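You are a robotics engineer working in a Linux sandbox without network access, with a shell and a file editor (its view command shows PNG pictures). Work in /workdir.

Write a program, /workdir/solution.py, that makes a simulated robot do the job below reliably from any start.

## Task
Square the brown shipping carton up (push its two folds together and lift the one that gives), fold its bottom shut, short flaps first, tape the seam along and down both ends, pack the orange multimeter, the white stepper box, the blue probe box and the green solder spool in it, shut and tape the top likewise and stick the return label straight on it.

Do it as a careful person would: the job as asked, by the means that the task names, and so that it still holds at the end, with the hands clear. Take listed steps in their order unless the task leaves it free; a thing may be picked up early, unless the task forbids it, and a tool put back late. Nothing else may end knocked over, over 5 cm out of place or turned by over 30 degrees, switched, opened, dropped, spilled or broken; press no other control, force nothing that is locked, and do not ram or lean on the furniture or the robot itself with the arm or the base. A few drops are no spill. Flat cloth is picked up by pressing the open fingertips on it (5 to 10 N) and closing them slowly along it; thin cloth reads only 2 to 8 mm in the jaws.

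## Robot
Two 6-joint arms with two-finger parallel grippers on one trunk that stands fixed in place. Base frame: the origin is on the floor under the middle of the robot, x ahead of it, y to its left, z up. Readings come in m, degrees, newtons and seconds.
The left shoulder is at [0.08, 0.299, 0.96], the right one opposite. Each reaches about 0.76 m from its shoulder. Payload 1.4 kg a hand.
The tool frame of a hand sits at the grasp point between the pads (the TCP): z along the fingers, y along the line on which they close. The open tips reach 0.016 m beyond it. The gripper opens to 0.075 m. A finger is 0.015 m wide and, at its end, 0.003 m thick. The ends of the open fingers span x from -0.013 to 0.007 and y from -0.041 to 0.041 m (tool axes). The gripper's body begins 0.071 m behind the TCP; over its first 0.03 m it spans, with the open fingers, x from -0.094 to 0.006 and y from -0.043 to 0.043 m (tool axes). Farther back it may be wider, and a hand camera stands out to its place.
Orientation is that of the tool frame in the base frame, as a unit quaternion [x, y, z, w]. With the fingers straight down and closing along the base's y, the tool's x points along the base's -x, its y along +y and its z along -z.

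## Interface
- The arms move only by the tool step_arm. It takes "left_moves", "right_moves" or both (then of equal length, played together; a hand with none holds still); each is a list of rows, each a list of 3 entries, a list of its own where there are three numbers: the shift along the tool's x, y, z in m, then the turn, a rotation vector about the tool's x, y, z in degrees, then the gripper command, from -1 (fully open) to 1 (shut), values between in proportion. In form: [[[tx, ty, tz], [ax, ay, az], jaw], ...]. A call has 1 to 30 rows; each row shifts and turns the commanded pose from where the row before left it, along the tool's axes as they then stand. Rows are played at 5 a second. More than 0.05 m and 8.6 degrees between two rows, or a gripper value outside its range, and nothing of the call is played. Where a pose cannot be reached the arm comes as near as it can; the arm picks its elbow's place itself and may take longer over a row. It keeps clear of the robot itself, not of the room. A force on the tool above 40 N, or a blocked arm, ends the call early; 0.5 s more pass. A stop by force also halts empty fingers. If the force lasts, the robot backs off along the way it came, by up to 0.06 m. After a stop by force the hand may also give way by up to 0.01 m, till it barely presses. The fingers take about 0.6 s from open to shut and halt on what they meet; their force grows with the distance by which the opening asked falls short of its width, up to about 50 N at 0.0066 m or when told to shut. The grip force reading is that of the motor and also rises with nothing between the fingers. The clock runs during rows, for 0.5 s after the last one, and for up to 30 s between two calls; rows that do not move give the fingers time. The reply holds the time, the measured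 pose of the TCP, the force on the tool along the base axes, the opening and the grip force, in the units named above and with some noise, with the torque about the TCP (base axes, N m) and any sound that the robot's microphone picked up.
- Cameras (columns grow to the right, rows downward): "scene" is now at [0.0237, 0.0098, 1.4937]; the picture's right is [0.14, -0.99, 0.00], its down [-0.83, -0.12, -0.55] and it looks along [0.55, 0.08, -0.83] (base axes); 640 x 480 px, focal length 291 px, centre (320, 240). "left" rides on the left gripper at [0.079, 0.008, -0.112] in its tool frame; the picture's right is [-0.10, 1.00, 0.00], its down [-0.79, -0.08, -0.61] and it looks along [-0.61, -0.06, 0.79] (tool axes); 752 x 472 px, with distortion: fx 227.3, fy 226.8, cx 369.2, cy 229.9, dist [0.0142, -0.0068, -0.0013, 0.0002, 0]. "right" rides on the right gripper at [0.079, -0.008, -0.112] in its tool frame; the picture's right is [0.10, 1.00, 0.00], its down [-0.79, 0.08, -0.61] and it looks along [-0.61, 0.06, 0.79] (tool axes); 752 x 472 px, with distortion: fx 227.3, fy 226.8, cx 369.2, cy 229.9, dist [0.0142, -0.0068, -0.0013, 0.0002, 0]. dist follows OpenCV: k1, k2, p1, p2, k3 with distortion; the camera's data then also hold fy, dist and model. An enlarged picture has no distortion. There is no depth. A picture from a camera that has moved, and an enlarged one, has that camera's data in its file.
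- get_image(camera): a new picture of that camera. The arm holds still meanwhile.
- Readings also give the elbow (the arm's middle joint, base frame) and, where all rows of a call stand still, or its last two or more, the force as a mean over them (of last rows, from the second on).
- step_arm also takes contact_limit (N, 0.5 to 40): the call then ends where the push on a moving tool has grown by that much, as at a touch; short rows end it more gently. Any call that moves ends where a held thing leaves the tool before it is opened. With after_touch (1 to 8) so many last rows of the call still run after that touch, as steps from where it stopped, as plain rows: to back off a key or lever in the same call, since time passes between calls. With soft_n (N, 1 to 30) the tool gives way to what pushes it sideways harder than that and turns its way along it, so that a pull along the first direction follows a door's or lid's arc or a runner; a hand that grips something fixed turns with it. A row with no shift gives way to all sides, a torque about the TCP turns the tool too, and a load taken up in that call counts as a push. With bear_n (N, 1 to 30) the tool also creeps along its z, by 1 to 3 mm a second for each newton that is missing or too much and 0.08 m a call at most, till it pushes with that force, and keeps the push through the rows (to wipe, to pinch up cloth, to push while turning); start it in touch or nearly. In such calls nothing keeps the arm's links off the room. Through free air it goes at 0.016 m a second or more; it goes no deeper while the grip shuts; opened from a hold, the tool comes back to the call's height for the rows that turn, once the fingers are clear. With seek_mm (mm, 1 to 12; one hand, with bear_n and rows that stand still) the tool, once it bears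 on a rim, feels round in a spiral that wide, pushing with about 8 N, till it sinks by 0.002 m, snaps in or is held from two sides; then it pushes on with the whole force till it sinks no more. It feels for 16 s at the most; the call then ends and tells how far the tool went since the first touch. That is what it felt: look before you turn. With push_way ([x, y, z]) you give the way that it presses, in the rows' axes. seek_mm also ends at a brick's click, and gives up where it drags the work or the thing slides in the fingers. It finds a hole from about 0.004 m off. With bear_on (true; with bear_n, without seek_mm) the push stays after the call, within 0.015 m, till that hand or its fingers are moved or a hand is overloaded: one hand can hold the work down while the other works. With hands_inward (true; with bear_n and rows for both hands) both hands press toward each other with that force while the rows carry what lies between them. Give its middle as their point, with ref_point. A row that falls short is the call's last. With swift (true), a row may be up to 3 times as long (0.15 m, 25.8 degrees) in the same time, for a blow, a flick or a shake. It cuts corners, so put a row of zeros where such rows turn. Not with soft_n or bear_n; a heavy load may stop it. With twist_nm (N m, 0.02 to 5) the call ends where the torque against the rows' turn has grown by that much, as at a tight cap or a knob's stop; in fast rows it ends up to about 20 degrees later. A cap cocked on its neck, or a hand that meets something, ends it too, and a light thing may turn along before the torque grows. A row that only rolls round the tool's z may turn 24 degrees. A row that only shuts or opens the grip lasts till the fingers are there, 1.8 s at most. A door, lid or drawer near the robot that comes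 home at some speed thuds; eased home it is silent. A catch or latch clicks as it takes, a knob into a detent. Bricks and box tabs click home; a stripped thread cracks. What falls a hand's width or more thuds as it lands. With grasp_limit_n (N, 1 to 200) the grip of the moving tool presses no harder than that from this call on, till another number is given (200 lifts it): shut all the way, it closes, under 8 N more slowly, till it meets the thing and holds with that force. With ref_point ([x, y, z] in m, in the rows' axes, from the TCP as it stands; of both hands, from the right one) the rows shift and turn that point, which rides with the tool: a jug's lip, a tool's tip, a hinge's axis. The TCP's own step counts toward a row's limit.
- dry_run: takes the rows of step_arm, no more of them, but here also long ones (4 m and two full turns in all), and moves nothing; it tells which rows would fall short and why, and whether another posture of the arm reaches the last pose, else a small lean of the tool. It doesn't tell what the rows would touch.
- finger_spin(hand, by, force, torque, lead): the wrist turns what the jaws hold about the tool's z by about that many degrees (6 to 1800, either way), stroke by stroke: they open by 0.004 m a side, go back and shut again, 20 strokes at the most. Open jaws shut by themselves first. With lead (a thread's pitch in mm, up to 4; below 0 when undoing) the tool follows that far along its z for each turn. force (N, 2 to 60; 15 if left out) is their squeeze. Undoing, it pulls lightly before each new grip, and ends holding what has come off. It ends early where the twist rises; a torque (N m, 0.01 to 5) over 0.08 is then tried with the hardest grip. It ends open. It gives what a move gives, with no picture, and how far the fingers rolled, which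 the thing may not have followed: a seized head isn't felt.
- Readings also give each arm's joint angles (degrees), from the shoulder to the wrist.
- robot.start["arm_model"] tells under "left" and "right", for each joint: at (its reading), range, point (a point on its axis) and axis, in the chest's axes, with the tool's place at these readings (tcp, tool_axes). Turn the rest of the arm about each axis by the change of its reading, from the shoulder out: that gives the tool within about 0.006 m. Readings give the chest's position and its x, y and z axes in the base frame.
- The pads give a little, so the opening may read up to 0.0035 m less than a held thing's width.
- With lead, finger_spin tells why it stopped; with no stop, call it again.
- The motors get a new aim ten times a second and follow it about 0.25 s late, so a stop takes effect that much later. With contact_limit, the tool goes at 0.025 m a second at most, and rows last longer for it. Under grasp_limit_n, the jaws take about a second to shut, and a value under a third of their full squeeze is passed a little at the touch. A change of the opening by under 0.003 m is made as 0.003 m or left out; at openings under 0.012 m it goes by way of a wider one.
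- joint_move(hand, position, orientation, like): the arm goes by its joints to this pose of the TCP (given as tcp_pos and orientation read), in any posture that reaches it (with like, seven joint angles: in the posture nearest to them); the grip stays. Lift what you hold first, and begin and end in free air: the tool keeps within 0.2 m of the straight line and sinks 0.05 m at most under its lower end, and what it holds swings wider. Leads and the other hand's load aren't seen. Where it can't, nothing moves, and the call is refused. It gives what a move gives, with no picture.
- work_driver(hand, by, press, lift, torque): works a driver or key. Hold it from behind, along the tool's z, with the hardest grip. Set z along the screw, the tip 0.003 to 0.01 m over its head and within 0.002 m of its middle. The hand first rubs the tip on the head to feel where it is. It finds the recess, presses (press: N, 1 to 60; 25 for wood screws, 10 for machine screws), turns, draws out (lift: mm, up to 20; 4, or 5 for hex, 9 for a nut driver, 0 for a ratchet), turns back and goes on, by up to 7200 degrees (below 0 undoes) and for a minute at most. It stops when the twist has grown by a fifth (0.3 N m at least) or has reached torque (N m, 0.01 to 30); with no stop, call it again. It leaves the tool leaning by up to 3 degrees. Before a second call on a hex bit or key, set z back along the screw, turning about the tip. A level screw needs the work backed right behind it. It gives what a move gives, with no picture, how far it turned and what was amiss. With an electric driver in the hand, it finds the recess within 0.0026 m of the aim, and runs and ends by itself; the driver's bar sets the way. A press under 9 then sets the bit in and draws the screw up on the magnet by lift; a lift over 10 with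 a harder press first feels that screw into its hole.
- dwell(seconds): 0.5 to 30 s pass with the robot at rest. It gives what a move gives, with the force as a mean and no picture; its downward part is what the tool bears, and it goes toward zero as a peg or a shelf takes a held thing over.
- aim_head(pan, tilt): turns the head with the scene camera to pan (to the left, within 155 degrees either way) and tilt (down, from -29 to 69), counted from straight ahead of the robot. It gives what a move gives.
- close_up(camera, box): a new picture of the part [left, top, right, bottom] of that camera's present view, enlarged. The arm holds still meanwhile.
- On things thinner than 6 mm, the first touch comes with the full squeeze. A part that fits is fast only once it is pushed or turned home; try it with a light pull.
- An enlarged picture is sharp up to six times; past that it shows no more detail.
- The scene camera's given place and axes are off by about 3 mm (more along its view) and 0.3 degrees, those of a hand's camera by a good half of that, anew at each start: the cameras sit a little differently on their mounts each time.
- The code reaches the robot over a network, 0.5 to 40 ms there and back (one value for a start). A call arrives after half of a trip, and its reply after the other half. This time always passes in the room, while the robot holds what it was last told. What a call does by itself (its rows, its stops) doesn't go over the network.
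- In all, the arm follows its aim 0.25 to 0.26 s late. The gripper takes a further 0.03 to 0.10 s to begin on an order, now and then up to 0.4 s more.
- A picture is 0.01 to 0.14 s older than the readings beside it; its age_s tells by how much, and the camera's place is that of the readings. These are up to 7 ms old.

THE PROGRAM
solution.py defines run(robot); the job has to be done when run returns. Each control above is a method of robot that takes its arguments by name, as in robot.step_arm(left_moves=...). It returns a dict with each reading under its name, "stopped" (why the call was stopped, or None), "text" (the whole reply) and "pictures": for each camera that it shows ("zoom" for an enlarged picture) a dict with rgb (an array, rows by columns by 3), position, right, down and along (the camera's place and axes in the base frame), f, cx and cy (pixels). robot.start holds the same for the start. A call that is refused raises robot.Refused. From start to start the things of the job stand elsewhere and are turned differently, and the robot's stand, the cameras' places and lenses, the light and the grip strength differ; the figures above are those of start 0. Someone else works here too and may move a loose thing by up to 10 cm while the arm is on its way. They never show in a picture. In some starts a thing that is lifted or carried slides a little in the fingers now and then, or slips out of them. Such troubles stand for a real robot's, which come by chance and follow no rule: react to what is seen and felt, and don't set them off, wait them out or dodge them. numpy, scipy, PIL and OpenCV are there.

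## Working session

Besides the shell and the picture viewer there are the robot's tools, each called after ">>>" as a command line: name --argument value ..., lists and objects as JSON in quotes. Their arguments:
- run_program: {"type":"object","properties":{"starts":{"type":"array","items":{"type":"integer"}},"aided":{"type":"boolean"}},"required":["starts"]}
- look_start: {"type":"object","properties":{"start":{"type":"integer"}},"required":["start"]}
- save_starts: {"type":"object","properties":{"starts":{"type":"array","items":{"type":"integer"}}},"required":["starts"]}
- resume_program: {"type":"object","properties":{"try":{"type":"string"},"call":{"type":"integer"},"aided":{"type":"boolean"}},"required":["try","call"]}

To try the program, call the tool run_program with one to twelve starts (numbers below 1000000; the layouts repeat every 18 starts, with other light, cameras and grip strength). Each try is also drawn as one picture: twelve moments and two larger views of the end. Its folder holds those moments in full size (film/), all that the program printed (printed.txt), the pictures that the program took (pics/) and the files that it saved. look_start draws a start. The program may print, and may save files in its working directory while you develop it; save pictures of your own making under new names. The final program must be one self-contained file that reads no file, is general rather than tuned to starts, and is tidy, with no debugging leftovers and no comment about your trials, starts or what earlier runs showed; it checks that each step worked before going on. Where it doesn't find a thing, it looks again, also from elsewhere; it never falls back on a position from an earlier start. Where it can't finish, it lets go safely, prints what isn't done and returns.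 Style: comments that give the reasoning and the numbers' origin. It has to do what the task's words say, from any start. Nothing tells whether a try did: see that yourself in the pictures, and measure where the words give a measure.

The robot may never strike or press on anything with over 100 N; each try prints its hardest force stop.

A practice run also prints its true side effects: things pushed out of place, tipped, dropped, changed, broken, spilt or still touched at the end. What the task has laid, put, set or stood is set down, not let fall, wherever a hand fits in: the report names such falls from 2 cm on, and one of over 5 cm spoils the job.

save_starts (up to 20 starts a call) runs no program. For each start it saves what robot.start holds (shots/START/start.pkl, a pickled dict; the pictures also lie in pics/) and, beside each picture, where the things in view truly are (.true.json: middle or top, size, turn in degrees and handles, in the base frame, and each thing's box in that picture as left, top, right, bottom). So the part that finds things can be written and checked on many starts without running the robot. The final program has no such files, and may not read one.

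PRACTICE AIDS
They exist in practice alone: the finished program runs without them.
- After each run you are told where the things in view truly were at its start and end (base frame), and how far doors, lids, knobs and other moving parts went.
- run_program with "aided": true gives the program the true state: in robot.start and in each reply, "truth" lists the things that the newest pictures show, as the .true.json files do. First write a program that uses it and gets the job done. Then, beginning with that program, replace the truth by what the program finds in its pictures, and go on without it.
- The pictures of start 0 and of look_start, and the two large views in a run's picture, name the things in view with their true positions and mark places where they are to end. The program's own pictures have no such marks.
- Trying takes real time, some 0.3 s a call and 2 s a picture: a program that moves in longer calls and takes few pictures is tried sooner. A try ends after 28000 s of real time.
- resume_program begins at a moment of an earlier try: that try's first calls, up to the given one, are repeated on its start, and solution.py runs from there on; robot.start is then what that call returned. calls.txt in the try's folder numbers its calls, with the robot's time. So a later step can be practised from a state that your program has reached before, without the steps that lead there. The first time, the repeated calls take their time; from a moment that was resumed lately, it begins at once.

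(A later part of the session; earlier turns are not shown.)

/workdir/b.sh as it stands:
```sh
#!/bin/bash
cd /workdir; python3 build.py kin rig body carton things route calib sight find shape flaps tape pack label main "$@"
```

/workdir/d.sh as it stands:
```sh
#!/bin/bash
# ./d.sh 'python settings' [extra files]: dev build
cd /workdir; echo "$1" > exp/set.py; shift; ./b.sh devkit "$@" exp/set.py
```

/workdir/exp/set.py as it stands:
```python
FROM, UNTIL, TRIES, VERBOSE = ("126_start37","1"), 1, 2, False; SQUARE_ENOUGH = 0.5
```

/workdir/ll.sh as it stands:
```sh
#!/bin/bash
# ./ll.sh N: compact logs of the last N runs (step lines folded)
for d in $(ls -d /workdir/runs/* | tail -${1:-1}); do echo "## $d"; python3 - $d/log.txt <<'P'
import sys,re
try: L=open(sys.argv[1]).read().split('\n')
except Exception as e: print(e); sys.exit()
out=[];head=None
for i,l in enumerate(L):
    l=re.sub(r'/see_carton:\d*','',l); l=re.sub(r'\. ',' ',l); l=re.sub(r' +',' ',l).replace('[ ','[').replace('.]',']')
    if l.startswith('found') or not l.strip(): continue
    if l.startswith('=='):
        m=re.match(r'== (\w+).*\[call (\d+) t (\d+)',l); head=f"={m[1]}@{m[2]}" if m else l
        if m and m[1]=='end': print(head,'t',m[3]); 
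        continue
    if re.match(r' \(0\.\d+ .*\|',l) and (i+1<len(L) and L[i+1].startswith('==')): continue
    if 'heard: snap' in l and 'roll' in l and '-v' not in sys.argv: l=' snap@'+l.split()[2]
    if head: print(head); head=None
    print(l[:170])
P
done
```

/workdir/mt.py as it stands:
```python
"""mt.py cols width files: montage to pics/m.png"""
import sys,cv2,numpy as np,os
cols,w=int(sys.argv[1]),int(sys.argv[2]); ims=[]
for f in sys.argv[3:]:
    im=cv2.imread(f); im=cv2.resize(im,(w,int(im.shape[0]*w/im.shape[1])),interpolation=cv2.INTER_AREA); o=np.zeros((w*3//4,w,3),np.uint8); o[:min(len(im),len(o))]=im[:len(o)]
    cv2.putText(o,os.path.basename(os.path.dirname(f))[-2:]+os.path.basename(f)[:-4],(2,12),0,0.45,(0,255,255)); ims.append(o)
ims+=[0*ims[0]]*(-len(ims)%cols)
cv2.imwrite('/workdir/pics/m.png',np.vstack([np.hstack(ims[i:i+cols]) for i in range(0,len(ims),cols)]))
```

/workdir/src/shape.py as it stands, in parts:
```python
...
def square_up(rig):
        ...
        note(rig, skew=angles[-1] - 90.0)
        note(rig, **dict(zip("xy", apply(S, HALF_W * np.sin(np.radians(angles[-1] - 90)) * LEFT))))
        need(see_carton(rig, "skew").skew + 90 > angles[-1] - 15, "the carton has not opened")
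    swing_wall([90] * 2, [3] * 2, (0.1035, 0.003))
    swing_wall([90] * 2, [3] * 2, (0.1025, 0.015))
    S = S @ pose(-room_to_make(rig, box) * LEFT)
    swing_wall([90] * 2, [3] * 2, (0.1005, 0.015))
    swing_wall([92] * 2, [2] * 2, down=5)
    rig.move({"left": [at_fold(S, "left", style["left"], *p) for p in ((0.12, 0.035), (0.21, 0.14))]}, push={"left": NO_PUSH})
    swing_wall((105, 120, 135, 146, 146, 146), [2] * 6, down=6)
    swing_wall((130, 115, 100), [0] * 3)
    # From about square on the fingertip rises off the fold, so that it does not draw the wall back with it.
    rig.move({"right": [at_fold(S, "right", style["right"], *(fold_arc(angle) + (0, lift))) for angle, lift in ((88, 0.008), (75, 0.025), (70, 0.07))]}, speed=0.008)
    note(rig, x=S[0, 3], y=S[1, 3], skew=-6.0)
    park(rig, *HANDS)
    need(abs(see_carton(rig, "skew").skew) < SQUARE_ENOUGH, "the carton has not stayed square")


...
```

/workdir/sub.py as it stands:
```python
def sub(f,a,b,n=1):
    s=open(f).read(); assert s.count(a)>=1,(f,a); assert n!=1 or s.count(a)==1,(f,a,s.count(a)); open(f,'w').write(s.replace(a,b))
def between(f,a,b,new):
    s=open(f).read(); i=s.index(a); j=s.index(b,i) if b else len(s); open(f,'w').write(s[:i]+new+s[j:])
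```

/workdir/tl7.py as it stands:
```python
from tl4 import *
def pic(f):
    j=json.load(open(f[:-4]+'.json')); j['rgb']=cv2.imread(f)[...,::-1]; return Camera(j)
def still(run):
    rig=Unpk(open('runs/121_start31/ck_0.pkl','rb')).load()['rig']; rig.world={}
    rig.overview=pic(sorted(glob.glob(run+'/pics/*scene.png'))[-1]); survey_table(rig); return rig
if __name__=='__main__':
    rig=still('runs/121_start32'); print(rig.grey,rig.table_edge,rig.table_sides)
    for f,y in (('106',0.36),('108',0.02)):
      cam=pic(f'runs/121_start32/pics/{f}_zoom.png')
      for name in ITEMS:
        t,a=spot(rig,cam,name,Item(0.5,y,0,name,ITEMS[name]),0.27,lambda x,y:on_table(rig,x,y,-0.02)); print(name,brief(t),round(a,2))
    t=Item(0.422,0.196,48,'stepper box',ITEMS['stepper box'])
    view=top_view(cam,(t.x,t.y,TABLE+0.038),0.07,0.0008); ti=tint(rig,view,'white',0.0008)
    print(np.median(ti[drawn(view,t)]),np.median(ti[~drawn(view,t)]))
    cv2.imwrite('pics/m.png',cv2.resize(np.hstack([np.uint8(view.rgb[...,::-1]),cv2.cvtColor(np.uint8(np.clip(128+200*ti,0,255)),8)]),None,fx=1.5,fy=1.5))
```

View /workdir/pics/m.png

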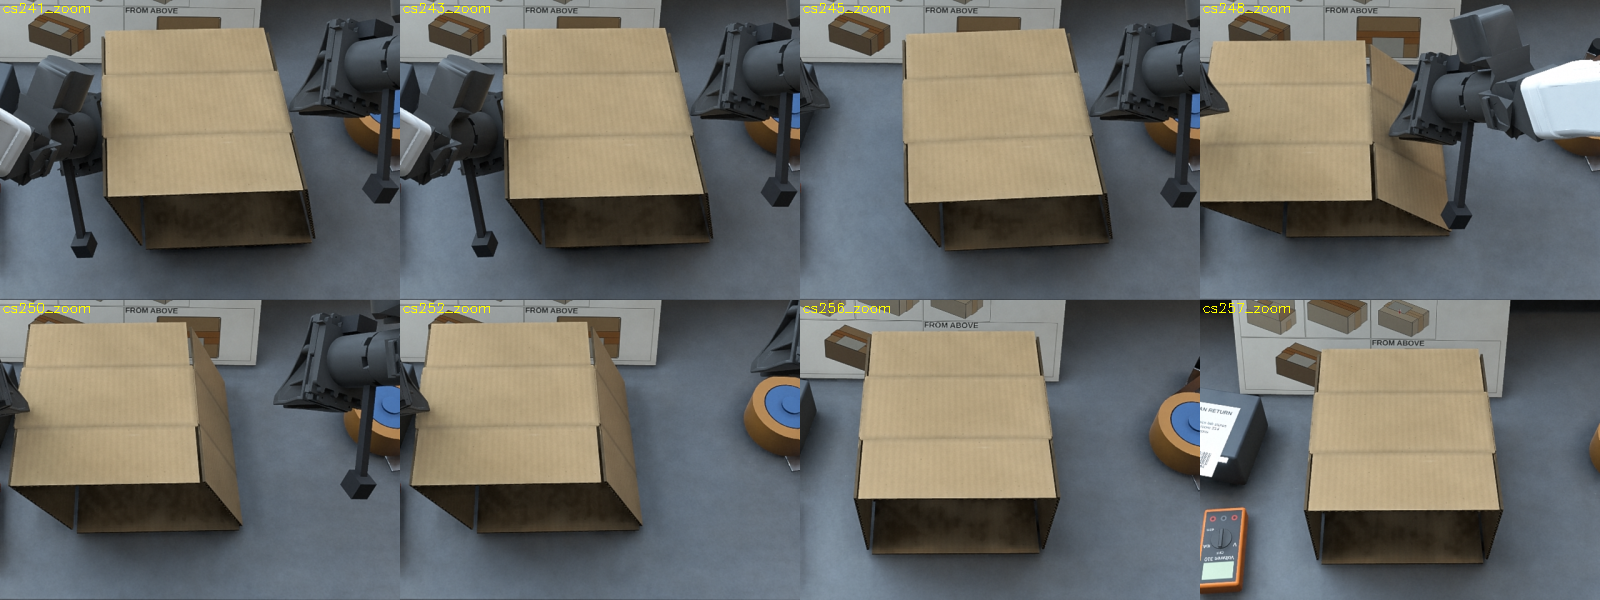

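```bash
cd /workdir && python3 - <<'E'
from sub import *
f='src/shape.py'
sub(f,"for p in ((0.12, 0.035), (0.21, 0.14))]","for p in ((0.12, 0.035), (0.2, 0.14), (0.24, 0.2))]")
sub(f,"[2] * 6, down=6)","[2] * 6, down=5)")
E
./d.sh 'FROM, UNTIL, TRIES, VERBOSE = None, 18, 3, False; watch_held()'
```

```text
(no output)
```

>>> run_program --starts '[36,50,53,37]' --aided true

```text
start 36: the program ran to its end; ended at 2076 s after 957 calls; force stops 2, the hardest at 40 N; side effects: none; picture: runs/134_start36/film.png
truly, at the start (base frame, m): brown shipping carton middle [0.487, 0.125, 0.742], turned -90.0 degrees; orange multimeter middle [0.372, 0.333, 0.755], turned 164.0 degrees; brown shipping carton inside top [0.447, 0.125, 0.818], turned -90.0 degrees; white stepper box middle [0.362, 0.445, 0.759], turned -40.0 degrees; blue probe box middle [0.495, 0.316, 0.752], turned -167.0 degrees; green solder spool middle [0.492, -0.36, 0.754], turned -75.0 degrees; return label middle [0.597, 0.36, 0.815], turned -90.0 degrees; brown shipping carton back bottom flap middle [0.403, -0.025, 0.751], turned to 0.0 degrees (shut 90.0, open 0.0); white sleeve middle [0.399, 0.586, 0.762], turned 90.0 degrees; white sleeve middle [0.399, 0.612, 0.762], turned 90.0 degrees; white sleeve middle [0.399, 0.638, 0.762], turned 90.0 degrees; white sleeve middle [0.399, 0.664, 0.762], turned 90.0 degrees; ball castor middle [0.444, 0.625, 0.765], turned -90.0 degrees; red thumb nut middle [0.358, 0.734, 0.746], turned -90.0 degrees; brown shipping carton front bottom flap middle [0.403, 0.125, 0.742], turned to 0.0 degrees (shut 90.0, open 0.0); brown shipping carton back wall middle [0.487, -0.025, 0.751], turned to 178.0 degrees (shut 90.0, open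 0.0)
truly, at the end (base frame, m): brown shipping carton middle [0.491, 0.022, 0.787], turned -38.0 degrees; orange multimeter middle [0.442, 0.006, 0.762], turned -127.0 degrees; white stepper box middle [0.402, -0.032, 0.766], turned -38.0 degrees; blue probe box middle [0.522, -0.048, 0.759], turned 52.0 degrees; green solder spool middle [0.47, -0.084, 0.761], turned -3.0 degrees; return label middle [0.469, -0.015, 0.835], turned -127.0 degrees; white sleeve middle [0.399, 0.586, 0.762], turned 90.0 degrees; white sleeve middle [0.399, 0.612, 0.762], turned 90.0 degrees; white sleeve middle [0.399, 0.638, 0.762], turned 90.0 degrees; white sleeve middle [0.399, 0.664, 0.762], turned 90.0 degrees; digit tube middle [0.457, -0.565, 0.778], turned -104.0 degrees; digit tube middle [0.457, -0.519, 0.778], turned -82.0 degrees; digit tube middle [0.457, -0.611, 0.778], turned -65.0 degrees; ball castor middle [0.444, 0.625, 0.765], turned -90.0 degrees; red thumb nut middle [0.358, 0.734, 0.746], turned -90.0 degrees; digit tube middle [0.509, -0.565, 0.778], turned -78.0 degrees
truly, parts that move: brown shipping carton back bottom flap turns from 90 (shut) to 0 (open) degrees: 0 at the start, -8.3 to 90.3 on the way, 90 at the end; brown shipping carton front bottom flap turns from 90 (shut) to 0 (open) degrees: 0 at the start, -7.8 to 90.2 on the way, 90 at the end; brown shipping carton back wall turns from 90 (shut) to 0 (open) degrees: 178 at the start, 45 to 178 on the way, 92.5 at the end; brown shipping carton left bottom flap turns from 90 (shut) to 0 (open) degrees: 0 at the start, 0 to 130.8 on the way, 89.7 at the end; brown shipping carton left wall turns from 90 (shut) to 0 (open) degrees: 2 at the start, 2 to 135 on the way, 87.5 at the end; brown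 shipping carton back top flap turns from 90 (shut) to 0 (open) degrees: 0 at the start, -0.9 to 90.3 on the way, 89.8 at the end; brown shipping carton left top flap turns from 90 (shut) to 0 (open) degrees: 0 at the start, 0 to 115.2 on the way, 89.8 at the end; brown shipping carton front top flap turns from 90 (shut) to 0 (open) degrees: 0 at the start, -10.1 to 90.3 on the way, 90.1 at the end
the label is 0.1 degrees off the seam

start 50: the program ran to its end; ended at 2417 s after 1140 calls; force stops 2, the hardest at 40 N; side effects: none; picture: runs/134_start50/film.png
truly, at the start (base frame, m): brown shipping carton middle [0.487, -0.029, 0.742], turned -80.0 degrees; orange multimeter middle [0.541, 0.323, 0.755], turned 102.0 degrees; brown shipping carton inside top [0.448, -0.036, 0.818], turned -80.0 degrees; white stepper box middle [0.422, 0.196, 0.759], turned 138.0 degrees; blue probe box middle [0.529, 0.183, 0.752], turned 104.0 degrees; green solder spool middle [0.523, -0.552, 0.754], turned -2.0 degrees; return label middle [0.657, 0.189, 0.815], turned -89.0 degrees; brown shipping carton front bottom flap middle [0.405, -0.044, 0.742], turned to 0.0 degrees (shut 90.0, open 0.0); brown shipping carton left bottom flap middle [0.402, -0.008, 0.748], turned to 0.0 degrees (shut 90.0, open 0.0); brown shipping carton back bottom flap middle [0.431, -0.191, 0.751], turned to 0.0 degrees (shut 90.0, open 0.0); brown shipping carton left wall middle [0.481, 0.006, 0.748], turned to 2.0 degrees (shut 90.0, open 0.0); brown shipping carton back wall middle [0.514, -0.176, 0.751], turned to 178.0 degrees (shut 90.0, open 0.0); white sleeve middle [0.449, 0.436, 0.762], turned 90.0 degrees; white sleeve middle [0.449, 0.462, 0.762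], turned 90.0 degrees; brown shipping carton left top flap middle [0.56, 0.02, 0.748], turned to 0.0 degrees (shut 90.0, open 0.0); brown shipping carton front top flap middle [0.57, -0.014, 0.742], turned to 0.0 degrees (shut 90.0, open 0.0)
truly, at the end (base frame, m): brown shipping carton middle [0.514, 0.03, 0.787], turned -38.0 degrees; return label middle [0.484, -0.005, 0.835], turned -129.0 degrees; red thumb nut middle [0.408, 0.584, 0.746], turned -90.0 degrees; red thumb nut middle [0.408, 0.64, 0.746], turned -90.0 degrees; white sleeve middle [0.449, 0.514, 0.762], turned 90.0 degrees; white sleeve middle [0.449, 0.488, 0.762], turned 90.0 degrees; white sleeve middle [0.449, 0.462, 0.762], turned 90.0 degrees; red thumb nut middle [0.459, 0.584, 0.746], turned -90.0 degrees; white sleeve middle [0.449, 0.436, 0.762], turned 90.0 degrees; red thumb nut middle [0.459, 0.64, 0.746], turned -90.0 degrees; digit tube middle [0.507, -0.669, 0.778], turned -82.0 degrees; ball castor middle [0.494, 0.475, 0.765], turned -90.0 degrees; digit tube middle [0.507, -0.715, 0.778], turned -104.0 degrees; digit tube middle [0.507, -0.761, 0.778], turned -65.0 degrees; digit tube middle [0.559, -0.669, 0.778], turned -95.0 degrees; lithium cell middle [0.538, 0.475, 0.759], turned -90.0 degrees
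truly, parts that move: brown shipping carton front bottom flap turns from 90 (shut) to 0 (open) degrees: 0 at the start, -10.6 to 90.3 on the way, 90 at the end; brown shipping carton left bottom flap turns from 90 (shut) to 0 (open) degrees: 0 at the start, 0 to 130.6 on the way, 89.7 at the end; brown shipping carton back bottom flap turns from 90 (shut) to 0 (open) degrees: 0 at the start, -9.8 to 90.3 on the way, 90 at the end; brown shipping carton left wall turns from 90 (shut) to 0 (open) degrees: 2 at the start, 2 to 135 on the way, 89 at the end; brown shipping carton back wall turns from 90 (shut) to 0 (open) degrees: 178 at the start, 45 to 178 on the way, 91 at the end; brown shipping carton left top flap turns from 90 (shut) to 0 (open) degrees: 0 at the start, 0 to 114 on the way, 89.8 at the end; brown shipping carton front top flap turns from 90 (shut) to 0 (open) degrees: 0 at the start, -7.3 to 90.3 on the way, 90.1 at the end; brown shipping carton back top flap turns from 90 (shut) to 0 (open) degrees: 0 at the start, -1.9 to 90.3 on the way, 89.8 at the end
mishap: stopped in row 3 (left hand): the force on the tool passed its limit at 40 N (the readings are from after the stop); the commanded pose is now the measured one
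mishap: stopped in row 14 (right hand): the held thing left the tool; the commanded pose is now the measured one
mishap: stopped in row 3 (left hand): the arm was blocked (arm near the other arm); the commanded pose is now the measured one
mishap: the label has stayed on the feeder
mishap: the label has stayed on the feeder
the label is 0.8 degrees off the seam

start 53: the program ran to its end; ended at 2257 s after 1053 calls; force stops 1, the hardest at 40 N; side effects: none; picture: runs/134_start53/film.png
truly, at the start (base frame, m): brown shipping carton middle [0.374, 0.185, 0.742], turned -87.0 degrees; orange multimeter middle [0.343, 0.406, 0.755], turned -92.0 degrees; brown shipping carton inside top [0.335, 0.183, 0.818], turned -87.0 degrees; white stepper box middle [0.407, 0.505, 0.759], turned -20.0 degrees; blue probe box middle [0.318, 0.504, 0.752], turned 161.0 degrees; green solder spool middle [0.494, -0.331, 0.754], turned 20.0 degrees; return label middle [0.55, 0.41, 0.815], turned -88.0 degrees; brown shipping carton back bottom flap middle [0.298, 0.031, 0.751], turned to 0.0 degrees (shut 90.0, open 0.0); brown shipping carton back wall middle [0.382, 0.035, 0.751], turned to 178.0 degrees (shut 90.0, open 0.0); white sleeve middle [0.349, 0.636, 0.762], turned 90.0 degrees; white sleeve middle [0.349, 0.662, 0.762], turned 90.0 degrees; white sleeve middle [0.349, 0.688, 0.762], turned 90.0 degrees; white sleeve middle [0.349, 0.714, 0.762], turned 90.0 degrees; brown shipping carton front bottom flap middle [0.291, 0.181, 0.742], turned to 0.0 degrees (shut 90.0, open 0.0); brown shipping carton back top flap middle [0.465, 0.039, 0.751], turned to 0.0 degrees (shut 90.0, open 0.0); red thumb nut middle [0.308, 0.784, 0.746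], turned -90.0 degrees
truly, at the end (base frame, m): brown shipping carton middle [0.493, 0.034, 0.787], turned -37.0 degrees; orange multimeter middle [0.433, 0.033, 0.763], turned -128.0 degrees; brown shipping carton inside top [0.446, -0.027, 0.748], turned -37.0 degrees; white stepper box middle [0.412, -0.03, 0.765], turned 55.0 degrees; blue probe box middle [0.527, -0.026, 0.759], turned 54.0 degrees; green solder spool middle [0.475, -0.067, 0.761], turned 92.0 degrees; return label middle [0.477, -0.003, 0.835], turned -127.0 degrees; digit tube middle [0.407, -0.561, 0.778], turned -65.0 degrees; digit tube middle [0.407, -0.515, 0.778], turned -104.0 degrees; white sleeve middle [0.349, 0.636, 0.762], turned 90.0 degrees; digit tube middle [0.407, -0.469, 0.778], turned -82.0 degrees; white sleeve middle [0.349, 0.662, 0.762], turned 90.0 degrees; white sleeve middle [0.349, 0.688, 0.762], turned 90.0 degrees; ball castor middle [0.394, 0.675, 0.765], turned -90.0 degrees; digit tube middle [0.459, -0.561, 0.778], turned -118.0 degrees; white sleeve middle [0.349, 0.714, 0.762], turned 90.0 degrees
truly, parts that move: brown shipping carton back bottom flap turns from 90 (shut) to 0 (open) degrees: 0 at the start, -9.1 to 90.3 on the way, 90 at the end; brown shipping carton back wall turns from 90 (shut) to 0 (open) degrees: 178 at the start, 45 to 178 on the way, 92.6 at the end; brown shipping carton front bottom flap turns from 90 (shut) to 0 (open) degrees: 0 at the start, -16.8 to 90.3 on the way, 90 at the end; brown shipping carton back top flap turns from 90 (shut) to 0 (open) degrees: 0 at the start, -2.4 to 90.3 on the way, 89.6 at the end; brown shipping carton left bottom flap turns from 90 (shut) to 0 (open) degrees: 0 at the start, 0 to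 128.7 on the way, 89.7 at the end; brown shipping carton left wall turns from 90 (shut) to 0 (open) degrees: 2 at the start, 2 to 135 on the way, 87.4 at the end; brown shipping carton front top flap turns from 90 (shut) to 0 (open) degrees: 0 at the start, -9.1 to 90.3 on the way, 90.1 at the end; brown shipping carton left top flap turns from 90 (shut) to 0 (open) degrees: 0 at the start, 0 to 113.2 on the way, 89.8 at the end
mishap: stopped in row 9 (right hand): the held thing left the tool; the commanded pose is now the measured one
the label is 0.3 degrees off the seam

start 37: the program ran to its end; ended at 2279 s after 1045 calls; force stops 5, the hardest at 40 N; side effects: none; picture: runs/134_start37/film.png
truly, at the start (base frame, m): brown shipping carton middle [0.403, 0.024, 0.742], turned -80.0 degrees; orange multimeter middle [0.353, 0.219, 0.755], turned 94.0 degrees; brown shipping carton inside top [0.364, 0.017, 0.818], turned -80.0 degrees; white stepper box middle [0.348, 0.369, 0.759], turned 26.0 degrees; blue probe box middle [0.476, 0.38, 0.752], turned -136.0 degrees; green solder spool middle [0.486, -0.5, 0.754], turned -4.0 degrees; return label middle [0.49, 0.26, 0.815], turned -101.0 degrees; white sleeve middle [0.349, 0.564, 0.762], turned 90.0 degrees; white sleeve middle [0.349, 0.538, 0.762], turned 90.0 degrees; white sleeve middle [0.349, 0.512, 0.762], turned 90.0 degrees; red thumb nut middle [0.308, 0.634, 0.746], turned -90.0 degrees; white sleeve middle [0.349, 0.486, 0.762], turned 90.0 degrees; ball castor middle [0.394, 0.525, 0.765], turned -90.0 degrees; red thumb nut middle [0.359, 0.634, 0.746], turned -90.0 degrees; red thumb nut middle [0.308, 0.69, 0.746], turned -90.0 degrees; red thumb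 nut middle [0.359, 0.69, 0.746], turned -90.0 degrees
truly, at the end (base frame, m): brown shipping carton middle [0.488, 0.034, 0.787], turned -35.0 degrees; orange multimeter middle [0.439, 0.026, 0.762], turned 52.0 degrees; brown shipping carton inside top [0.443, -0.029, 0.748], turned -35.0 degrees; white stepper box middle [0.404, -0.019, 0.766], turned -35.0 degrees; blue probe box middle [0.521, -0.032, 0.759], turned 55.0 degrees; return label middle [0.471, -0.005, 0.835], turned -126.0 degrees; white sleeve middle [0.349, 0.564, 0.762], turned 90.0 degrees; white sleeve middle [0.349, 0.538, 0.762], turned 90.0 degrees; white sleeve middle [0.349, 0.512, 0.762], turned 90.0 degrees; digit tube middle [0.407, -0.619, 0.778], turned -82.0 degrees; white sleeve middle [0.349, 0.486, 0.762], turned 90.0 degrees; red thumb nut middle [0.308, 0.634, 0.746], turned -90.0 degrees; ball castor middle [0.394, 0.525, 0.765], turned -90.0 degrees; digit tube middle [0.407, -0.665, 0.778], turned -104.0 degrees; red thumb nut middle [0.359, 0.634, 0.746], turned -90.0 degrees; red thumb nut middle [0.308, 0.69, 0.746], turned -90.0 degrees
truly, parts that move: brown shipping carton back bottom flap turns from 90 (shut) to 0 (open) degrees: 0 at the start, -8 to 90.3 on the way, 90 at the end; brown shipping carton front bottom flap turns from 90 (shut) to 0 (open) degrees: 0 at the start, -8.2 to 90.3 on the way, 90 at the end; brown shipping carton left bottom flap turns from 90 (shut) to 0 (open) degrees: 0 at the start, -0.7 to 126.3 on the way, 89.7 at the end; brown shipping carton back wall turns from 90 (shut) to 0 (open) degrees: 178 at the start, 45 to 178 on the way, 92.6 at the end; brown shipping carton left wall turns from 90 (shut) to 0 (open) degrees: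 2 at the start, 2 to 135 on the way, 87.4 at the end; brown shipping carton left top flap turns from 90 (shut) to 0 (open) degrees: 0 at the start, 0 to 115.1 on the way, 89.8 at the end; brown shipping carton front top flap turns from 90 (shut) to 0 (open) degrees: 0 at the start, -10.3 to 90.3 on the way, 90.1 at the end; brown shipping carton back top flap turns from 90 (shut) to 0 (open) degrees: 0 at the start, -2.1 to 90.3 on the way, 89.8 at the end
mishap: stopped in row 4 (left hand): the force on the tool passed its limit at 40 N (the readings are from after the stop); the commanded pose is now the measured one
the label is 0.7 degrees off the seam
```

```bash
cd /workdir && ./ll.sh 4 | grep -v "^ snap@" | grep -v "^ label\|^ gun " | awk '/^=/{printf "%s ", $0; next} {print}' | cut -c1-210
```

```text
## /workdir/runs/134_start36
=1@113  STOPPED call 143 square_up:1477 stopped in row 5 (right hand): the force on the tool passed its limit at 40 N (the readings are from after the
 STOPPED call 144 square_up:1482 stopped in row 3 (right hand): the force on the tool passed its limit at 40 N (the readings are from after the
=6@316 =8@427  resync 448 travel:761 l [0 -4 4 4 1 0] -> [0 -3 2 3 1 0]
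=15@737 =16@813 =17@856  >> the label is 0.1 degrees off the seam
=end@957 t 2076 ## /workdir/runs/134_start37
=1@112  STOPPED call 142 square_up:1482 stopped in row 4 (right hand): the force on the tool passed its limit at 40 N (the readings are from after the
 STOPPED call 143 square_up:1482 stopped in row 4 (right hand): the force on the tool passed its limit at 40 N (the readings are from after the
 STOPPED call 146 square_up:1482 stopped in row 4 (left hand): the force on the tool passed its limit at 40 N (the readings are from after the 
 STOPPED call 147 square_up:1497/swing_wall:1492 stopped in row 4 (left hand): the force on the tool passed its limit at 40 N (the readings are from after the 
 >> mishap: stopped in row 4 (left hand): the force on the tool passed its limit at 40 N (the readings are from after the stop); the commanded pose is now the measured on
 at mishap [147] l: p[0.418 0.116 0.759] miss[0 0 0] F[-0 1 -1] w0.0 r: p[0.394 -0.203 0.785] miss[0 0 0] F[-0 1 1] w0.013
 [0.442, -0.003, 0.742] y-88 t0 LW=2 
=3@218  STOPPED call 239 put_gun:1821/open:421 stopped in row 1 (right hand): the force on the tool passed its limit at 40 N (the readings are from after the
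=4@243  see 259 crease_short:1680 (0.431 0.009 -0.9) sk-10.0 f0 n0 -> (0.413 0.006 -3.9) sk-2.3 f0 n0 | [0.337, 0.014, 0.861] y-94 t90 
=6@345 =8@457  resync 463 travel:764 l [-2 4 2 -5 -1 -2] -> [-0 1 1 -3 -1 -1]
=15@826 =16@900 =17@946  >> the label is 0.7 degrees off the seam
=end@1045 t 2278 ## /workdir/runs/134_start50
=2@170  STOPPED call 188 park:775/travel:761 stopped in row 3 (left hand): the force on the tool passed its limit at 40 N (the readings are from after the 
 >> mishap: stopped in row 3 (left hand): the force on the tool passed its limit at 40 N (the readings are from after the stop); the commanded pose is now the measured on
 at mishap [188] l: p[0.557 0.043 0.984] miss[0 0 0] F[-7 1 -3] w0.0296 r: p[0.238 -0.558 1.062] miss[-2 2.1 2.4] F[0 0 0] w0.013
 [0.392, 0.032, 0.861] y-92 t90 LW=79 
 resync 193 clear_hands:2332 l [-1 -4 1 -3 -1 -0] -> [-1 -2 1 -1 -1 -0]
 STOPPED call 194 clear_hands:2471/clear_hands:2332 stopped in row 4 (left hand): the force on the tool passed its limit at 40 N (the readings are from after the 
 resync 196 travel:764 l [2 0 -1 1 6 2] -> [0 0 -1 1 2 1]
 see 199 stand_up:1532 (0.450 0.000 0.0) sk-4.2 f0 n0 -> (0.463 0.012 -1.4) sk-10.7 f0 n0 | [0.392, 0.032, 0.861] y-92 t90 
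=3@200  resync 205 travel:764 r [-0 -3 9 -3 1 1] -> [0 -2 1 -2 1 1]
 STOPPED call 216 put_gun:1815/travel:761 stopped in row 14 (right hand): the held thing left the tool; the commanded pose is now the measured one
 >> mishap: stopped in row 14 (right hand): the held thing left the tool; the commanded pose is now the measured one
 at mishap [216] l: p[0.236 0.564 1.066] miss[-3.6 4.4 6.4] F[0 1 1] w0.0296 r: p[0.437 -0.351 0.824] miss[0 0 0] F[0 0 -1] w0.0
 [0.392, 0.032, 0.861] y-92 t90 
=4@247  resync 277 travel:764 l [-0 2 -2 6 -2 0] -> [-0 2 -2 6 -1 0]
=5@309  STOPPED call 329 shut_long_flaps:1735/push_flap:1639 stopped in row 3 (left hand): the arm was blocked (arm near the other arm); the commanded pose is now the meas
 >> mishap: stopped in row 3 (left hand): the arm was blocked (arm near the other arm); the commanded pose is now the measured one
 at mishap [329] l: p[0.488 0.063 0.963] miss[0 0 0] F[-1 1 -1] w0.0747 r: p[0.422 -0.096 0.959] miss[0 0 0] F[0 1 0] w0.0026
 [0.428, -0.094, 0.864] y-36 t90 LB=83 BB=32 LW=89 RB=86 
=6@378 =12@668  again spool 698 see_again:2564 (0.520 -0.557 0.0) (0.471 -0.529 0.0)
 again spool 703 see_again:2564 (0.471 -0.529 0.0) (0.441 -0.510 0.0)
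=15@875 =16@943  >> mishap: the label has stayed on the feeder
 at mishap [968] l: p[0.446 0.016 0.926] miss[-1 0 0.3] F[-1 -1 -6] w0.0 r: p[0.238 -0.562 1.065] miss[0.4 -0.3 1.6] F[1 -0 -2] w0.0478
 [0.513, 0.031, 0.787] y-38 t90 fB=90 LB=90 BB=90 LW=89 LT=90 fT=90 BT=90 RT=90 
 >> mishap: the label has stayed on the feeder
 at mishap [1000] l: p[0.446 0.015 0.925] miss[-1 -1 -0.5] F[-7 3 2] w0.0 r: p[0.238 -0.562 1.069] miss[0.6 -0.3 3.8] F[1 -1 -0] w0.0478
 [0.513, 0.031, 0.787] y-38 t90 fB=90 LB=90 BB=90 LW=89 LT=90 fT=90 BT=90 RT=90 
=17@1043  >> the label is 0.8 degrees off the seam
=end@1140 t 2417 ## /workdir/runs/134_start53
=1@114  STOPPED call 156 square_up:1482 stopped in row 4 (right hand): the force on the tool passed its limit at 40 N (the readings are from after the
=3@203  STOPPED call 220 put_gun:1815/travel:761 stopped in row 9 (right hand): the held thing left the tool; the commanded pose is now the measured one
 >> mishap: stopped in row 9 (right hand): the held thing left the tool; the commanded pose is now the measured one
 at mishap [220] l: p[0.238 0.561 1.07 ] miss[-1.9 1.1 10.4] F[0 1 1] w0.0 r: p[0.388 -0.304 0.819] miss[0 0 0] F[0 -0 -0] w0.0
 [0.355, 0.01, 0.861] y-90 t90 
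=4@247  see 305 shut_short_flaps:1714 (0.438 -0.038 9.8) sk-1.8 f35 n0 -> (0.456 -0.033 11.1) sk-1.8 f33 n0 | [0.38, -0.041, 0.861] y-78 t90 
=6@347  NOTE 358 take_gun:1806/go_down_on:1216 right hand out of reach, approached as far as the arm can: r
 resync 359 go_down_on:1216 r [5 17 4 -22 1 5] -> [0 1 0 -3 1 1]
=9@482  see 502 slide:1352 (0.440 -0.015 -37.0) sk2.7 f0 n0 -> (0.456 -0.015 -36.5) sk2.7 f0 n0 | [0.516, -0.054, 0.798] y-126 t94 BB=90 LW=87 RB=90 
 again multimeter 513 see_again:2564 (0.345 0.405 -90.9) (0.323 0.330 -86.8)
=15@836 =16@911 =17@955  >> the label is 0.3 degrees off the seam
=end@1053 t 2256 
```

```bash
cd /workdir && ls runs/134_start50/s_*mishap* && python3 mt.py 3 520 runs/134_start50/s_0189_mishap.png runs/134_start50/s_0190_mishap_left.png runs/134_start50/s_0330_mishap.png runs/134_start50/s_0969_mishap.png runs/134_start50/s_0970_mishap_left.png runs/134_start50/s_0217_mishap.png; cat src/route.py src/body.py
```

```text
runs/134_start50/s_0189_mishap.json
runs/134_start50/s_0189_mishap.png
runs/134_start50/s_0190_mishap_left.json
runs/134_start50/s_0190_mishap_left.png
runs/134_start50/s_0217_mishap.json
runs/134_start50/s_0217_mishap.png
runs/134_start50/s_0218_mishap_right.json
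runs/134_start50/s_0218_mishap_right.png
runs/134_start50/s_0330_mishap.json
runs/134_start50/s_0330_mishap.png
runs/134_start50/s_0331_mishap_left.json
runs/134_start50/s_0331_mishap_left.png
runs/134_start50/s_0332_mishap_right.json
runs/134_start50/s_0332_mishap_right.png
runs/134_start50/s_0969_mishap.json
runs/134_start50/s_0969_mishap.png
runs/134_start50/s_0970_mishap_left.json
runs/134_start50/s_0970_mishap_left.png
runs/134_start50/s_1001_mishap.json
runs/134_start50/s_1001_mishap.png
runs/134_start50/s_1002_mishap_left.json
runs/134_start50/s_1002_mishap_left.png
from things import *


def other(hand):
    return "left" if hand == "right" else "right"


class Room:
    """What one arm, and the thing in its hand, has to keep clear of just now."""

    def __init__(self, rig, hand, width=None, skip=()):
        self.hand, self.arm = hand, rig.arm[hand]
        self.own = np.vstack([hand_balls(hand, rig.width(hand) if width is None else width), self.arm.load])
        self.blocks = [block for name, thing in rig.world.items() if name not in skip for block in thing.blocks()]
        second = other(hand)
        self.second = arm_balls(second, rig.goal(second), np.vstack([hand_balls(second, rig.width(second)), rig.arm[second].load]))

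    def gap(self, T):
        balls = arm_balls(self.hand, T, self.own)
        apart = cdist(balls[:, :3], self.second[:, :3]) - balls[:, 3:] - self.second[:, 3]
        return min(clearance(balls, self.blocks), apart.min())


def joint_path(arm, postures):
    """Tool poses along straight lines in joint space, about 0.025 m or 5 degrees apart."""
    path = []
    for a, b in zip(postures, postures[1:]):
        count = 1 + int(np.max(np.abs(b - a) / (3, 3, 3, 5, 5, 6)))
        path += [arm.true_pose(q, 0) for q in np.linspace(a, b, count + 1)[1:]]
    return path


def travel(rig, hand, T, jaw=None, speed=0.045, wanted=0.035):
    """A long way through free air. Tipping the whole arm back about its shoulder, or lifting the hand at both ends,
    takes it over what is in the way, and drawing the elbow in takes it round; all are used as little as will do."""
    def via(E, lift, back, drawn_in):
        q = arm.joints_for(shifted(E, lift * UP)) + vec(0, -back - drawn_in, drawn_in, 0, 0, 0)
        return np.clip(q, JOINT_LOW + 3, JOINT_HIGH - 3)

    arm = rig.arm[hand]
    T = arm.eased(T)
    need(arm.margin(T) > -2, "a pose is out of the %s arm's reach" % hand)
    room = Room(rig, hand)
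    ends = room.gap(arm.goal), room.gap(T)
    best = (-np.inf, None)
    detours = product((0, 8, 18, 30), (0, 8, 18, 30), (0, 30), (0, 0.07, 0.14))
    for first, last, drawn_in, lift in sorted(detours, key=lambda detour: vec(1, 1, 1, 300) @ detour):
        path = joint_path(arm, [arm.joints_for(arm.goal), via(arm.goal, lift, first, drawn_in), via(T, lift, last, drawn_in), arm.joints_for(T)])
        score = np.inf
        for P in path:
            # Near either end the gap need only grow with the distance from that end.
            due = min(wanted, *(gap - 0.003 + 0.3 * np.linalg.norm(P[:3, 3] - E[:3, 3]) for gap, E in zip(ends, (arm.goal, T))))
            score = min(score, room.gap(P) - due)
            if score < best[0]:
                break
        if score > best[0]:
            best = (score, path)
        if score >= 0:
            break
    need(best[0] > -0.02, "the %s arm finds no free way" % hand)
    rig.move({hand: best[1]}, None if jaw is None else {hand: jaw}, speed=speed, turn=speed * 180, push={hand: NO_PUSH})
    # In free air friction keeps no joint more than 3 degrees behind its command.
    if np.abs(rig.lag(hand) - arm.bend).max() > 5:
        rig.go_to_aim(hand)


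def parked(hand):
    """High and to the side, out of the head camera's view of the table."""
    return pose((0.24, SIDE[hand] * 0.56, 1.06), axes((0.3, SIDE[hand] * 0.3, -1), (-1, 0, 0)))


def park(rig, *hands):
    for hand in hands:
        if not np.allclose(rig.goal(hand), parked(hand), atol=0.01):
            travel(rig, hand, parked(hand))


def best_way(rig, ways, width=0.0, skip=(), enough=(12, 0.012)):
    """Of the ways (cost, hand, poses, result), the one that best keeps the joints off their limits and the arm off
    other things: a degree or a millimetre short of enough counts as one unit of cost. None if there is none."""
    rooms = {hand: Room(rig, hand, width, skip) for hand in HANDS}
    best = (np.inf, None)
    for cost, hand, poses, result in sorted(ways, key=lambda way: way[0]):
        if cost >= best[0]:
            break
        margin = min(rig.arm[hand].margin(T) for T in poses)
        cost += max(0, enough[0] - margin)
        if margin > 0 and cost < best[0]:
            gap = min(rooms[hand].gap(T) for T in poses)
            cost += 1000 * max(0, enough[1] - gap)
            if gap > 0.002 and cost < best[0]:
                best = (cost, result)
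    return best[1]
from rig import *

# One finger's outline in the tool frame, measured in side views of the hand: x, z and the thickness there.
FINGER = np.array([(0.005, 0.016, 0.003), (-0.008, 0.016, 0.003), (-0.03, -0.008, 0.008), (-0.06, -0.04, 0.018), (-0.095, -0.056, 0.022),
                   (-0.095, -0.071, 0.022), (0.005, -0.071, 0.022), (0.005, -0.053, 0.022), (0.005, -0.005, 0.007), (0.005, 0.016, 0.003)])


def beads(points, radius, gap):
    """Balls (x, y, z, radius) strung along a line of points."""
    points = np.asarray(points, float)
    centres = np.vstack([np.linspace(a, b, 2 + int(np.linalg.norm(b - a) / gap)) for a, b in zip(points, points[1:])])
    return np.column_stack([centres, np.full(len(centres), radius)])


@cache
def hand_balls(hand, width):
    """The gripper as balls in the tool frame: fingers, plate, motor and camera."""
    parts = []
    for side in (1, -1):
        for out in (0, 1):
            parts.append(beads([(x, side * (width / 2 + out * thick), z) for x, z, thick in FINGER], 0.0, 0.012))
    parts.append(beads([(-0.087, -0.036, -0.079), (-0.002, -0.036, -0.079), (-0.002, 0.036, -0.079), (-0.087, 0.036, -0.079), (-0.087, -0.036, -0.079)], 0.008, 0.012))
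    parts.append(beads([(-0.044, 0, -0.1), (-0.044, 0, -0.175)], 0.033, 0.02))
    parts.append(beads([(-0.07, 0, -0.098), (-0.082, 0, -0.098)], 0.018, 0.02))
    parts.append(beads([(-0.01, 0, -0.124), (0.07, 0.008 * SIDE[hand], -0.124)], 0.005, 0.012))
    parts.append([(0.081, 0.008 * SIDE[hand], -0.121, 0.016)])
    return np.vstack(parts)


def moved_balls(T, balls):
    return np.column_stack([apply(T, balls[:, :3]), balls[:, 3]])


def arm_balls(hand, T, own):
    """The whole arm as balls in the base frame, with the tool, whose own balls are given, at T."""
    frames = links(hand, solve_joints(hand, T)[0])
    wrist_motor = apply(frames[3], [(WRIST_LINK, 0, 0.04), (WRIST_LINK, 0, 0.07)])
    elbow, wrist = frames[2][:3, 3], frames[3][:3, 3]
    return np.vstack([moved_balls(T, own), beads(wrist_motor, 0.031, 0.03), beads([apply(frames[2], (0.04, 0, FOREARM_RISE)), wrist], 0.04, 0.03),
                      beads([frames[1][:3, 3], elbow], 0.045, 0.04)])


class Block:
    """A box, its upright edges rounded if need be (as far as to a cylinder)."""

    def __init__(self, name, T, size, rounding=0.0):
        self.name, self.T, self.half, self.rounding = name, T, np.asarray(size, float) / 2, rounding
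        reach = np.abs(T[:3, :3]) @ self.half
        self.low, self.high = T[:3, 3] - reach, T[:3, 3] + reach

    @cached_property
    def corners(self):
        turn = np.radians(np.arange(0, 360, 15) + 7.5) if self.rounding else np.radians((45, 135, 225, 315))
        round_ = np.column_stack([np.cos(turn), np.sin(turn)])
        flat = np.sign(round_) * (self.half[:2] - self.rounding) + self.rounding * round_
        return apply(self.T, np.column_stack([np.tile(flat, (2, 1)), np.repeat((-self.half[2], self.half[2]), len(flat))]))

    def balls(self, T):
        """Its upright edges, as balls in the frame T."""
        return np.column_stack([apply(inv(T), self.corners), np.zeros(len(self.corners))])

    def distance(self, balls):
        d = np.abs(apply(inv(self.T), balls[:, :3])) - self.half
        flat = d[:, :2] + self.rounding
        d = np.column_stack([np.linalg.norm(np.maximum(flat, 0), axis=1) + np.minimum(flat.max(1), 0) - self.rounding, d[:, 2]])
        return np.linalg.norm(np.maximum(d, 0), axis=1) + np.minimum(d.max(1), 0) - balls[:, 3]


def clearance(balls, blocks, far=0.06):
    """The least gap between the balls and the blocks; gaps beyond far all count as that."""
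    low, high = (balls[:, :3] - balls[:, 3:]).min(0) - far, (balls[:, :3] + balls[:, 3:]).max(0) + far
    return min([far] + [block.distance(balls).min() for block in blocks if (block.high > low).all() and (block.low < high).all()])
```

View /workdir/pics/m.png

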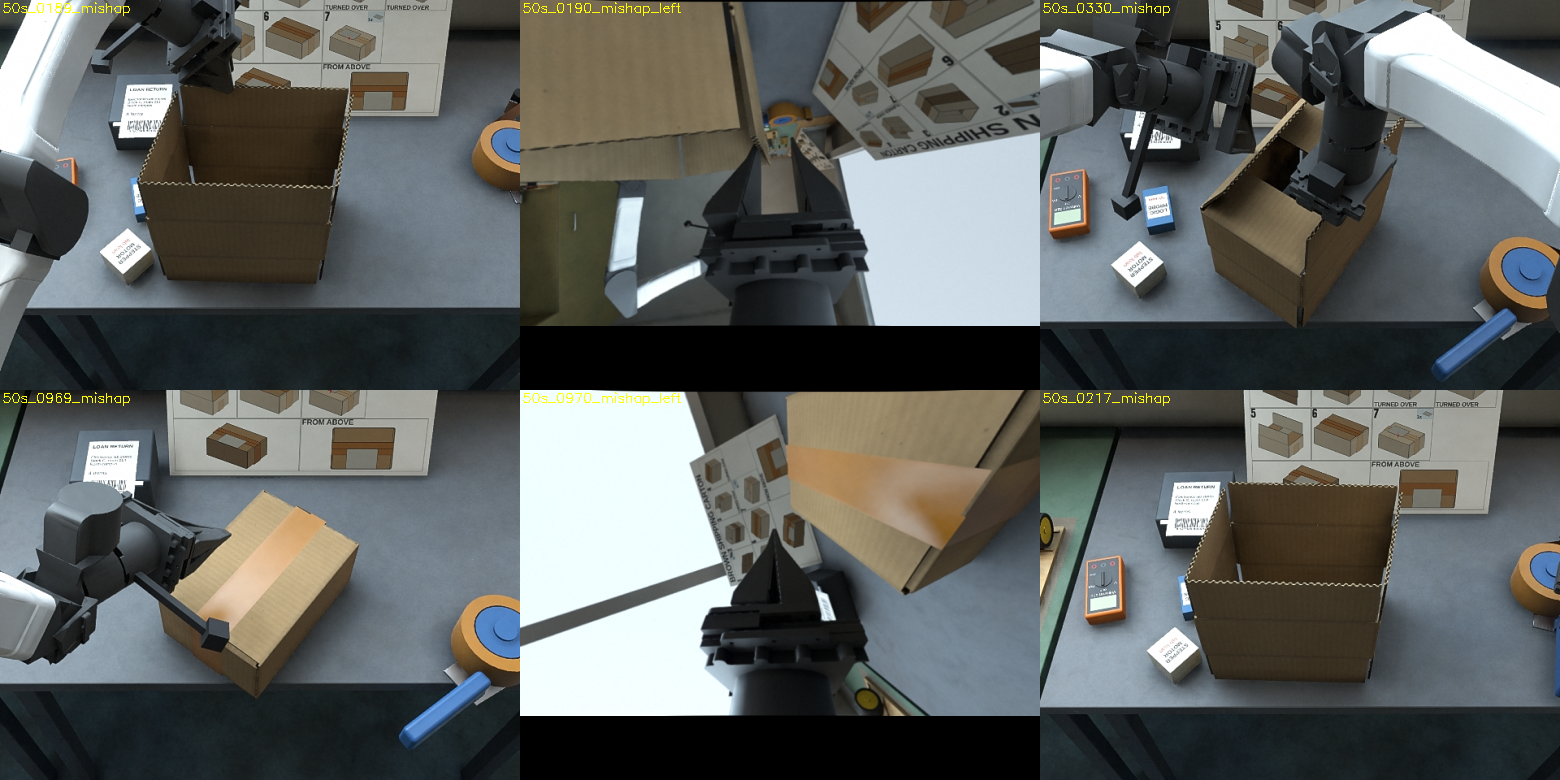

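```bash
cd /workdir && cat src/kin.py | sed -n 55,127p; sed -n 180,197p runs/134_start50/calls.txt | cut -c1-200; cat tr4.py
```

```text
def backed(T, distance):
    """The tool drawn back along its fingers."""
    return T @ pose(-distance * UP)


def axes(z, x):
    """Tool axes with the fingers along z and the camera's side (+x) as near to x as may be."""
    z = unit(z)
    x = unit(np.asarray(x, float) - z * (z @ np.asarray(x, float)))
    return np.column_stack([x, np.cross(z, x), z])


def blend(A, B, s):
    turn = Rotation.from_matrix(A[:3, :3].T @ B[:3, :3]).as_rotvec()
    return pose(A[:3, 3] + s * (B[:3, 3] - A[:3, 3]), A[:3, :3] @ Rotation.from_rotvec(turn * s).as_matrix())


# Link lengths and joint ranges, read from robot.start["arm_model"] (the same for both arms).
UPPER_ARM, FOREARM, FOREARM_RISE, WRIST_LINK, HAND, HAND_OFFSET = 0.264, 0.245, 0.060, 0.074, 0.1663, 0.044
SHOULDER_Z, YAW_AXIS_X, YAW_AXIS_Y, SHOULDER_AHEAD = 0.96, 0.06, 0.30, 0.02
JOINT_LOW = vec(-148, -88, 2, -88, 2, -118)
JOINT_HIGH = vec(173, 118, 175, 88, 178, 118)


def links(hand, q):
    """Frames of the six joints (each after its turn) and of the tool, for joint angles q."""
    s = SIDE[hand]
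    steps = [((YAW_AXIS_X, s * YAW_AXIS_Y, SHOULDER_Z), (0, 0, -s), q[0]),
             ((SHOULDER_AHEAD, 0, 0), (0, 1, 0), q[1]),
             ((0, 0, UPPER_ARM), (0, 1, 0), q[2] - 90),
             ((FOREARM, 0, FOREARM_RISE), (0, 1, 0), q[3]),
             ((WRIST_LINK, 0, 0), (0, 0, s), q[4] - 90),
             ((0, 0, 0), (-s, 0, 0), q[5])]
    T, frames = np.eye(4), []
    for offset, axis, angle in steps:
        T = T @ pose(offset, rot(axis, angle))
        frames.append(T)
    frames.append(T @ pose((HAND, 0, -HAND_OFFSET), axes((1, 0, 0), (0, 0, -1))))
    return frames


def solve_joints(hand, T):
    """Joint angles (elbow up) for a tool pose, and their least distance from a limit in degrees."""
    s = SIDE[hand]
    R = T[:3, :3]
    wrist = apply(T, (-HAND_OFFSET, 0, -HAND)) - vec(YAW_AXIS_X, s * YAW_AXIS_Y, SHOULDER_Z)
    yaw = np.degrees(np.arctan2(wrist[1], wrist[0]))
    back = rot(UP, -yaw)
    z = back @ R[:, 2]
    pitch = np.degrees(np.arctan2(-z[2], z[0]))
    pitch += 360 * (pitch < -120)
    swing = np.degrees(np.arcsin(np.clip(z[1], -1, 1)))
    x = (rot((0, 1, 0), pitch) @ rot(UP, swing)).T @ back @ R[:, 0]
    roll = np.degrees(np.arctan2(x[1], -x[2]))
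    ahead = np.hypot(*wrist[:2]) - SHOULDER_AHEAD - WRIST_LINK * np.cos(np.radians(pitch))
    above = wrist[2] + WRIST_LINK * np.sin(np.radians(pitch))
    fore, reach = np.hypot(FOREARM, FOREARM_RISE), np.hypot(ahead, above)
    cos_elbow = (reach ** 2 - UPPER_ARM ** 2 - fore ** 2) / (2 * UPPER_ARM * fore)
    bend = np.arccos(np.clip(cos_elbow, -1, 1))
    q2 = np.degrees(np.arctan2(ahead, above) - np.arctan2(fore * np.sin(bend), UPPER_ARM + fore * np.cos(bend)))
    q3 = np.degrees(bend + np.arctan2(FOREARM_RISE, FOREARM))
    q = vec(-s * yaw, q2, q3, pitch - q2 - q3 + 90, 90 + s * swing, -s * roll)
    stretch = np.degrees(bend) - 15 if cos_elbow < 1 else -15 - 1000 * (reach - UPPER_ARM - fore)
    return q, min(np.min(q - JOINT_LOW), np.min(JOINT_HIGH - q), stretch)


def joint_torques(hand, q, point, force):
    """The torque at each joint (N m) that makes the tool exert a force at a point given in the tool frame."""
    frames, s = links(hand, q), SIDE[hand]
    at = apply(frames[-1], point)
    own_axes = ((0, 0, -s), (0, 1, 0), (0, 1, 0), (0, 1, 0), (0, 0, s), (-s, 0, 0))
    return np.array([(T[:3, :3] @ axis) @ np.cross(at - T[:3, 3], force) for T, axis in zip(frames, own_axes)])
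180 318.4 s step_arm
181 320.3 s step_arm
182 321.4 s step_arm
183 322.6 s step_arm
184 323.7 s step_arm
185 324.6 s step_arm
186 325.9 s step_arm
187 327.4 s step_arm
188 333.7 s step_arm
189 333.7 s close_up
190 333.7 s get_image
191 334.9 s step_arm
192 336.2 s step_arm
193 336.9 s joint_move
194 338.5 s step_arm
195 348.9 s step_arm
196 349.7 s joint_move
197 349.7 s close_up
from tl7 import *
from builtins import print
def cks(k):
    out={}
    for f in sorted(glob.glob(f'runs/1[1-9]?_*/ck_{k}.pkl')):
        s=int(f.split('start')[1].split('/')[0]); out[s%18]=f
    return sorted(out.items())
def get(f):
    rig=Unpk(open(f,'rb')).load()['rig']
    for a in rig.arm.values(): a.__dict__.setdefault('adrift',False)
    return rig
if __name__=='__main__':
  for lay,f in cks(1):
    rig=get(f); note(rig,skew=FLAT); p=flat_place(rig); box=note(rig,**p)
    try:
        st=fold_styles(rig,box); g=[]
        for h in HANDS:
            w=[w for w in fold_ways(box,h) if w[3]==st[h]][0]; room=Room(rig,h,PRY_OPENING,("carton","table")); g.append(round(1000*min(room.gap(T) for T in w[2])))
        print(lay,brief(box)[:22],st['left'],st['right'],g,end=' | ')
    except Failed as e: print(lay,e)
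```

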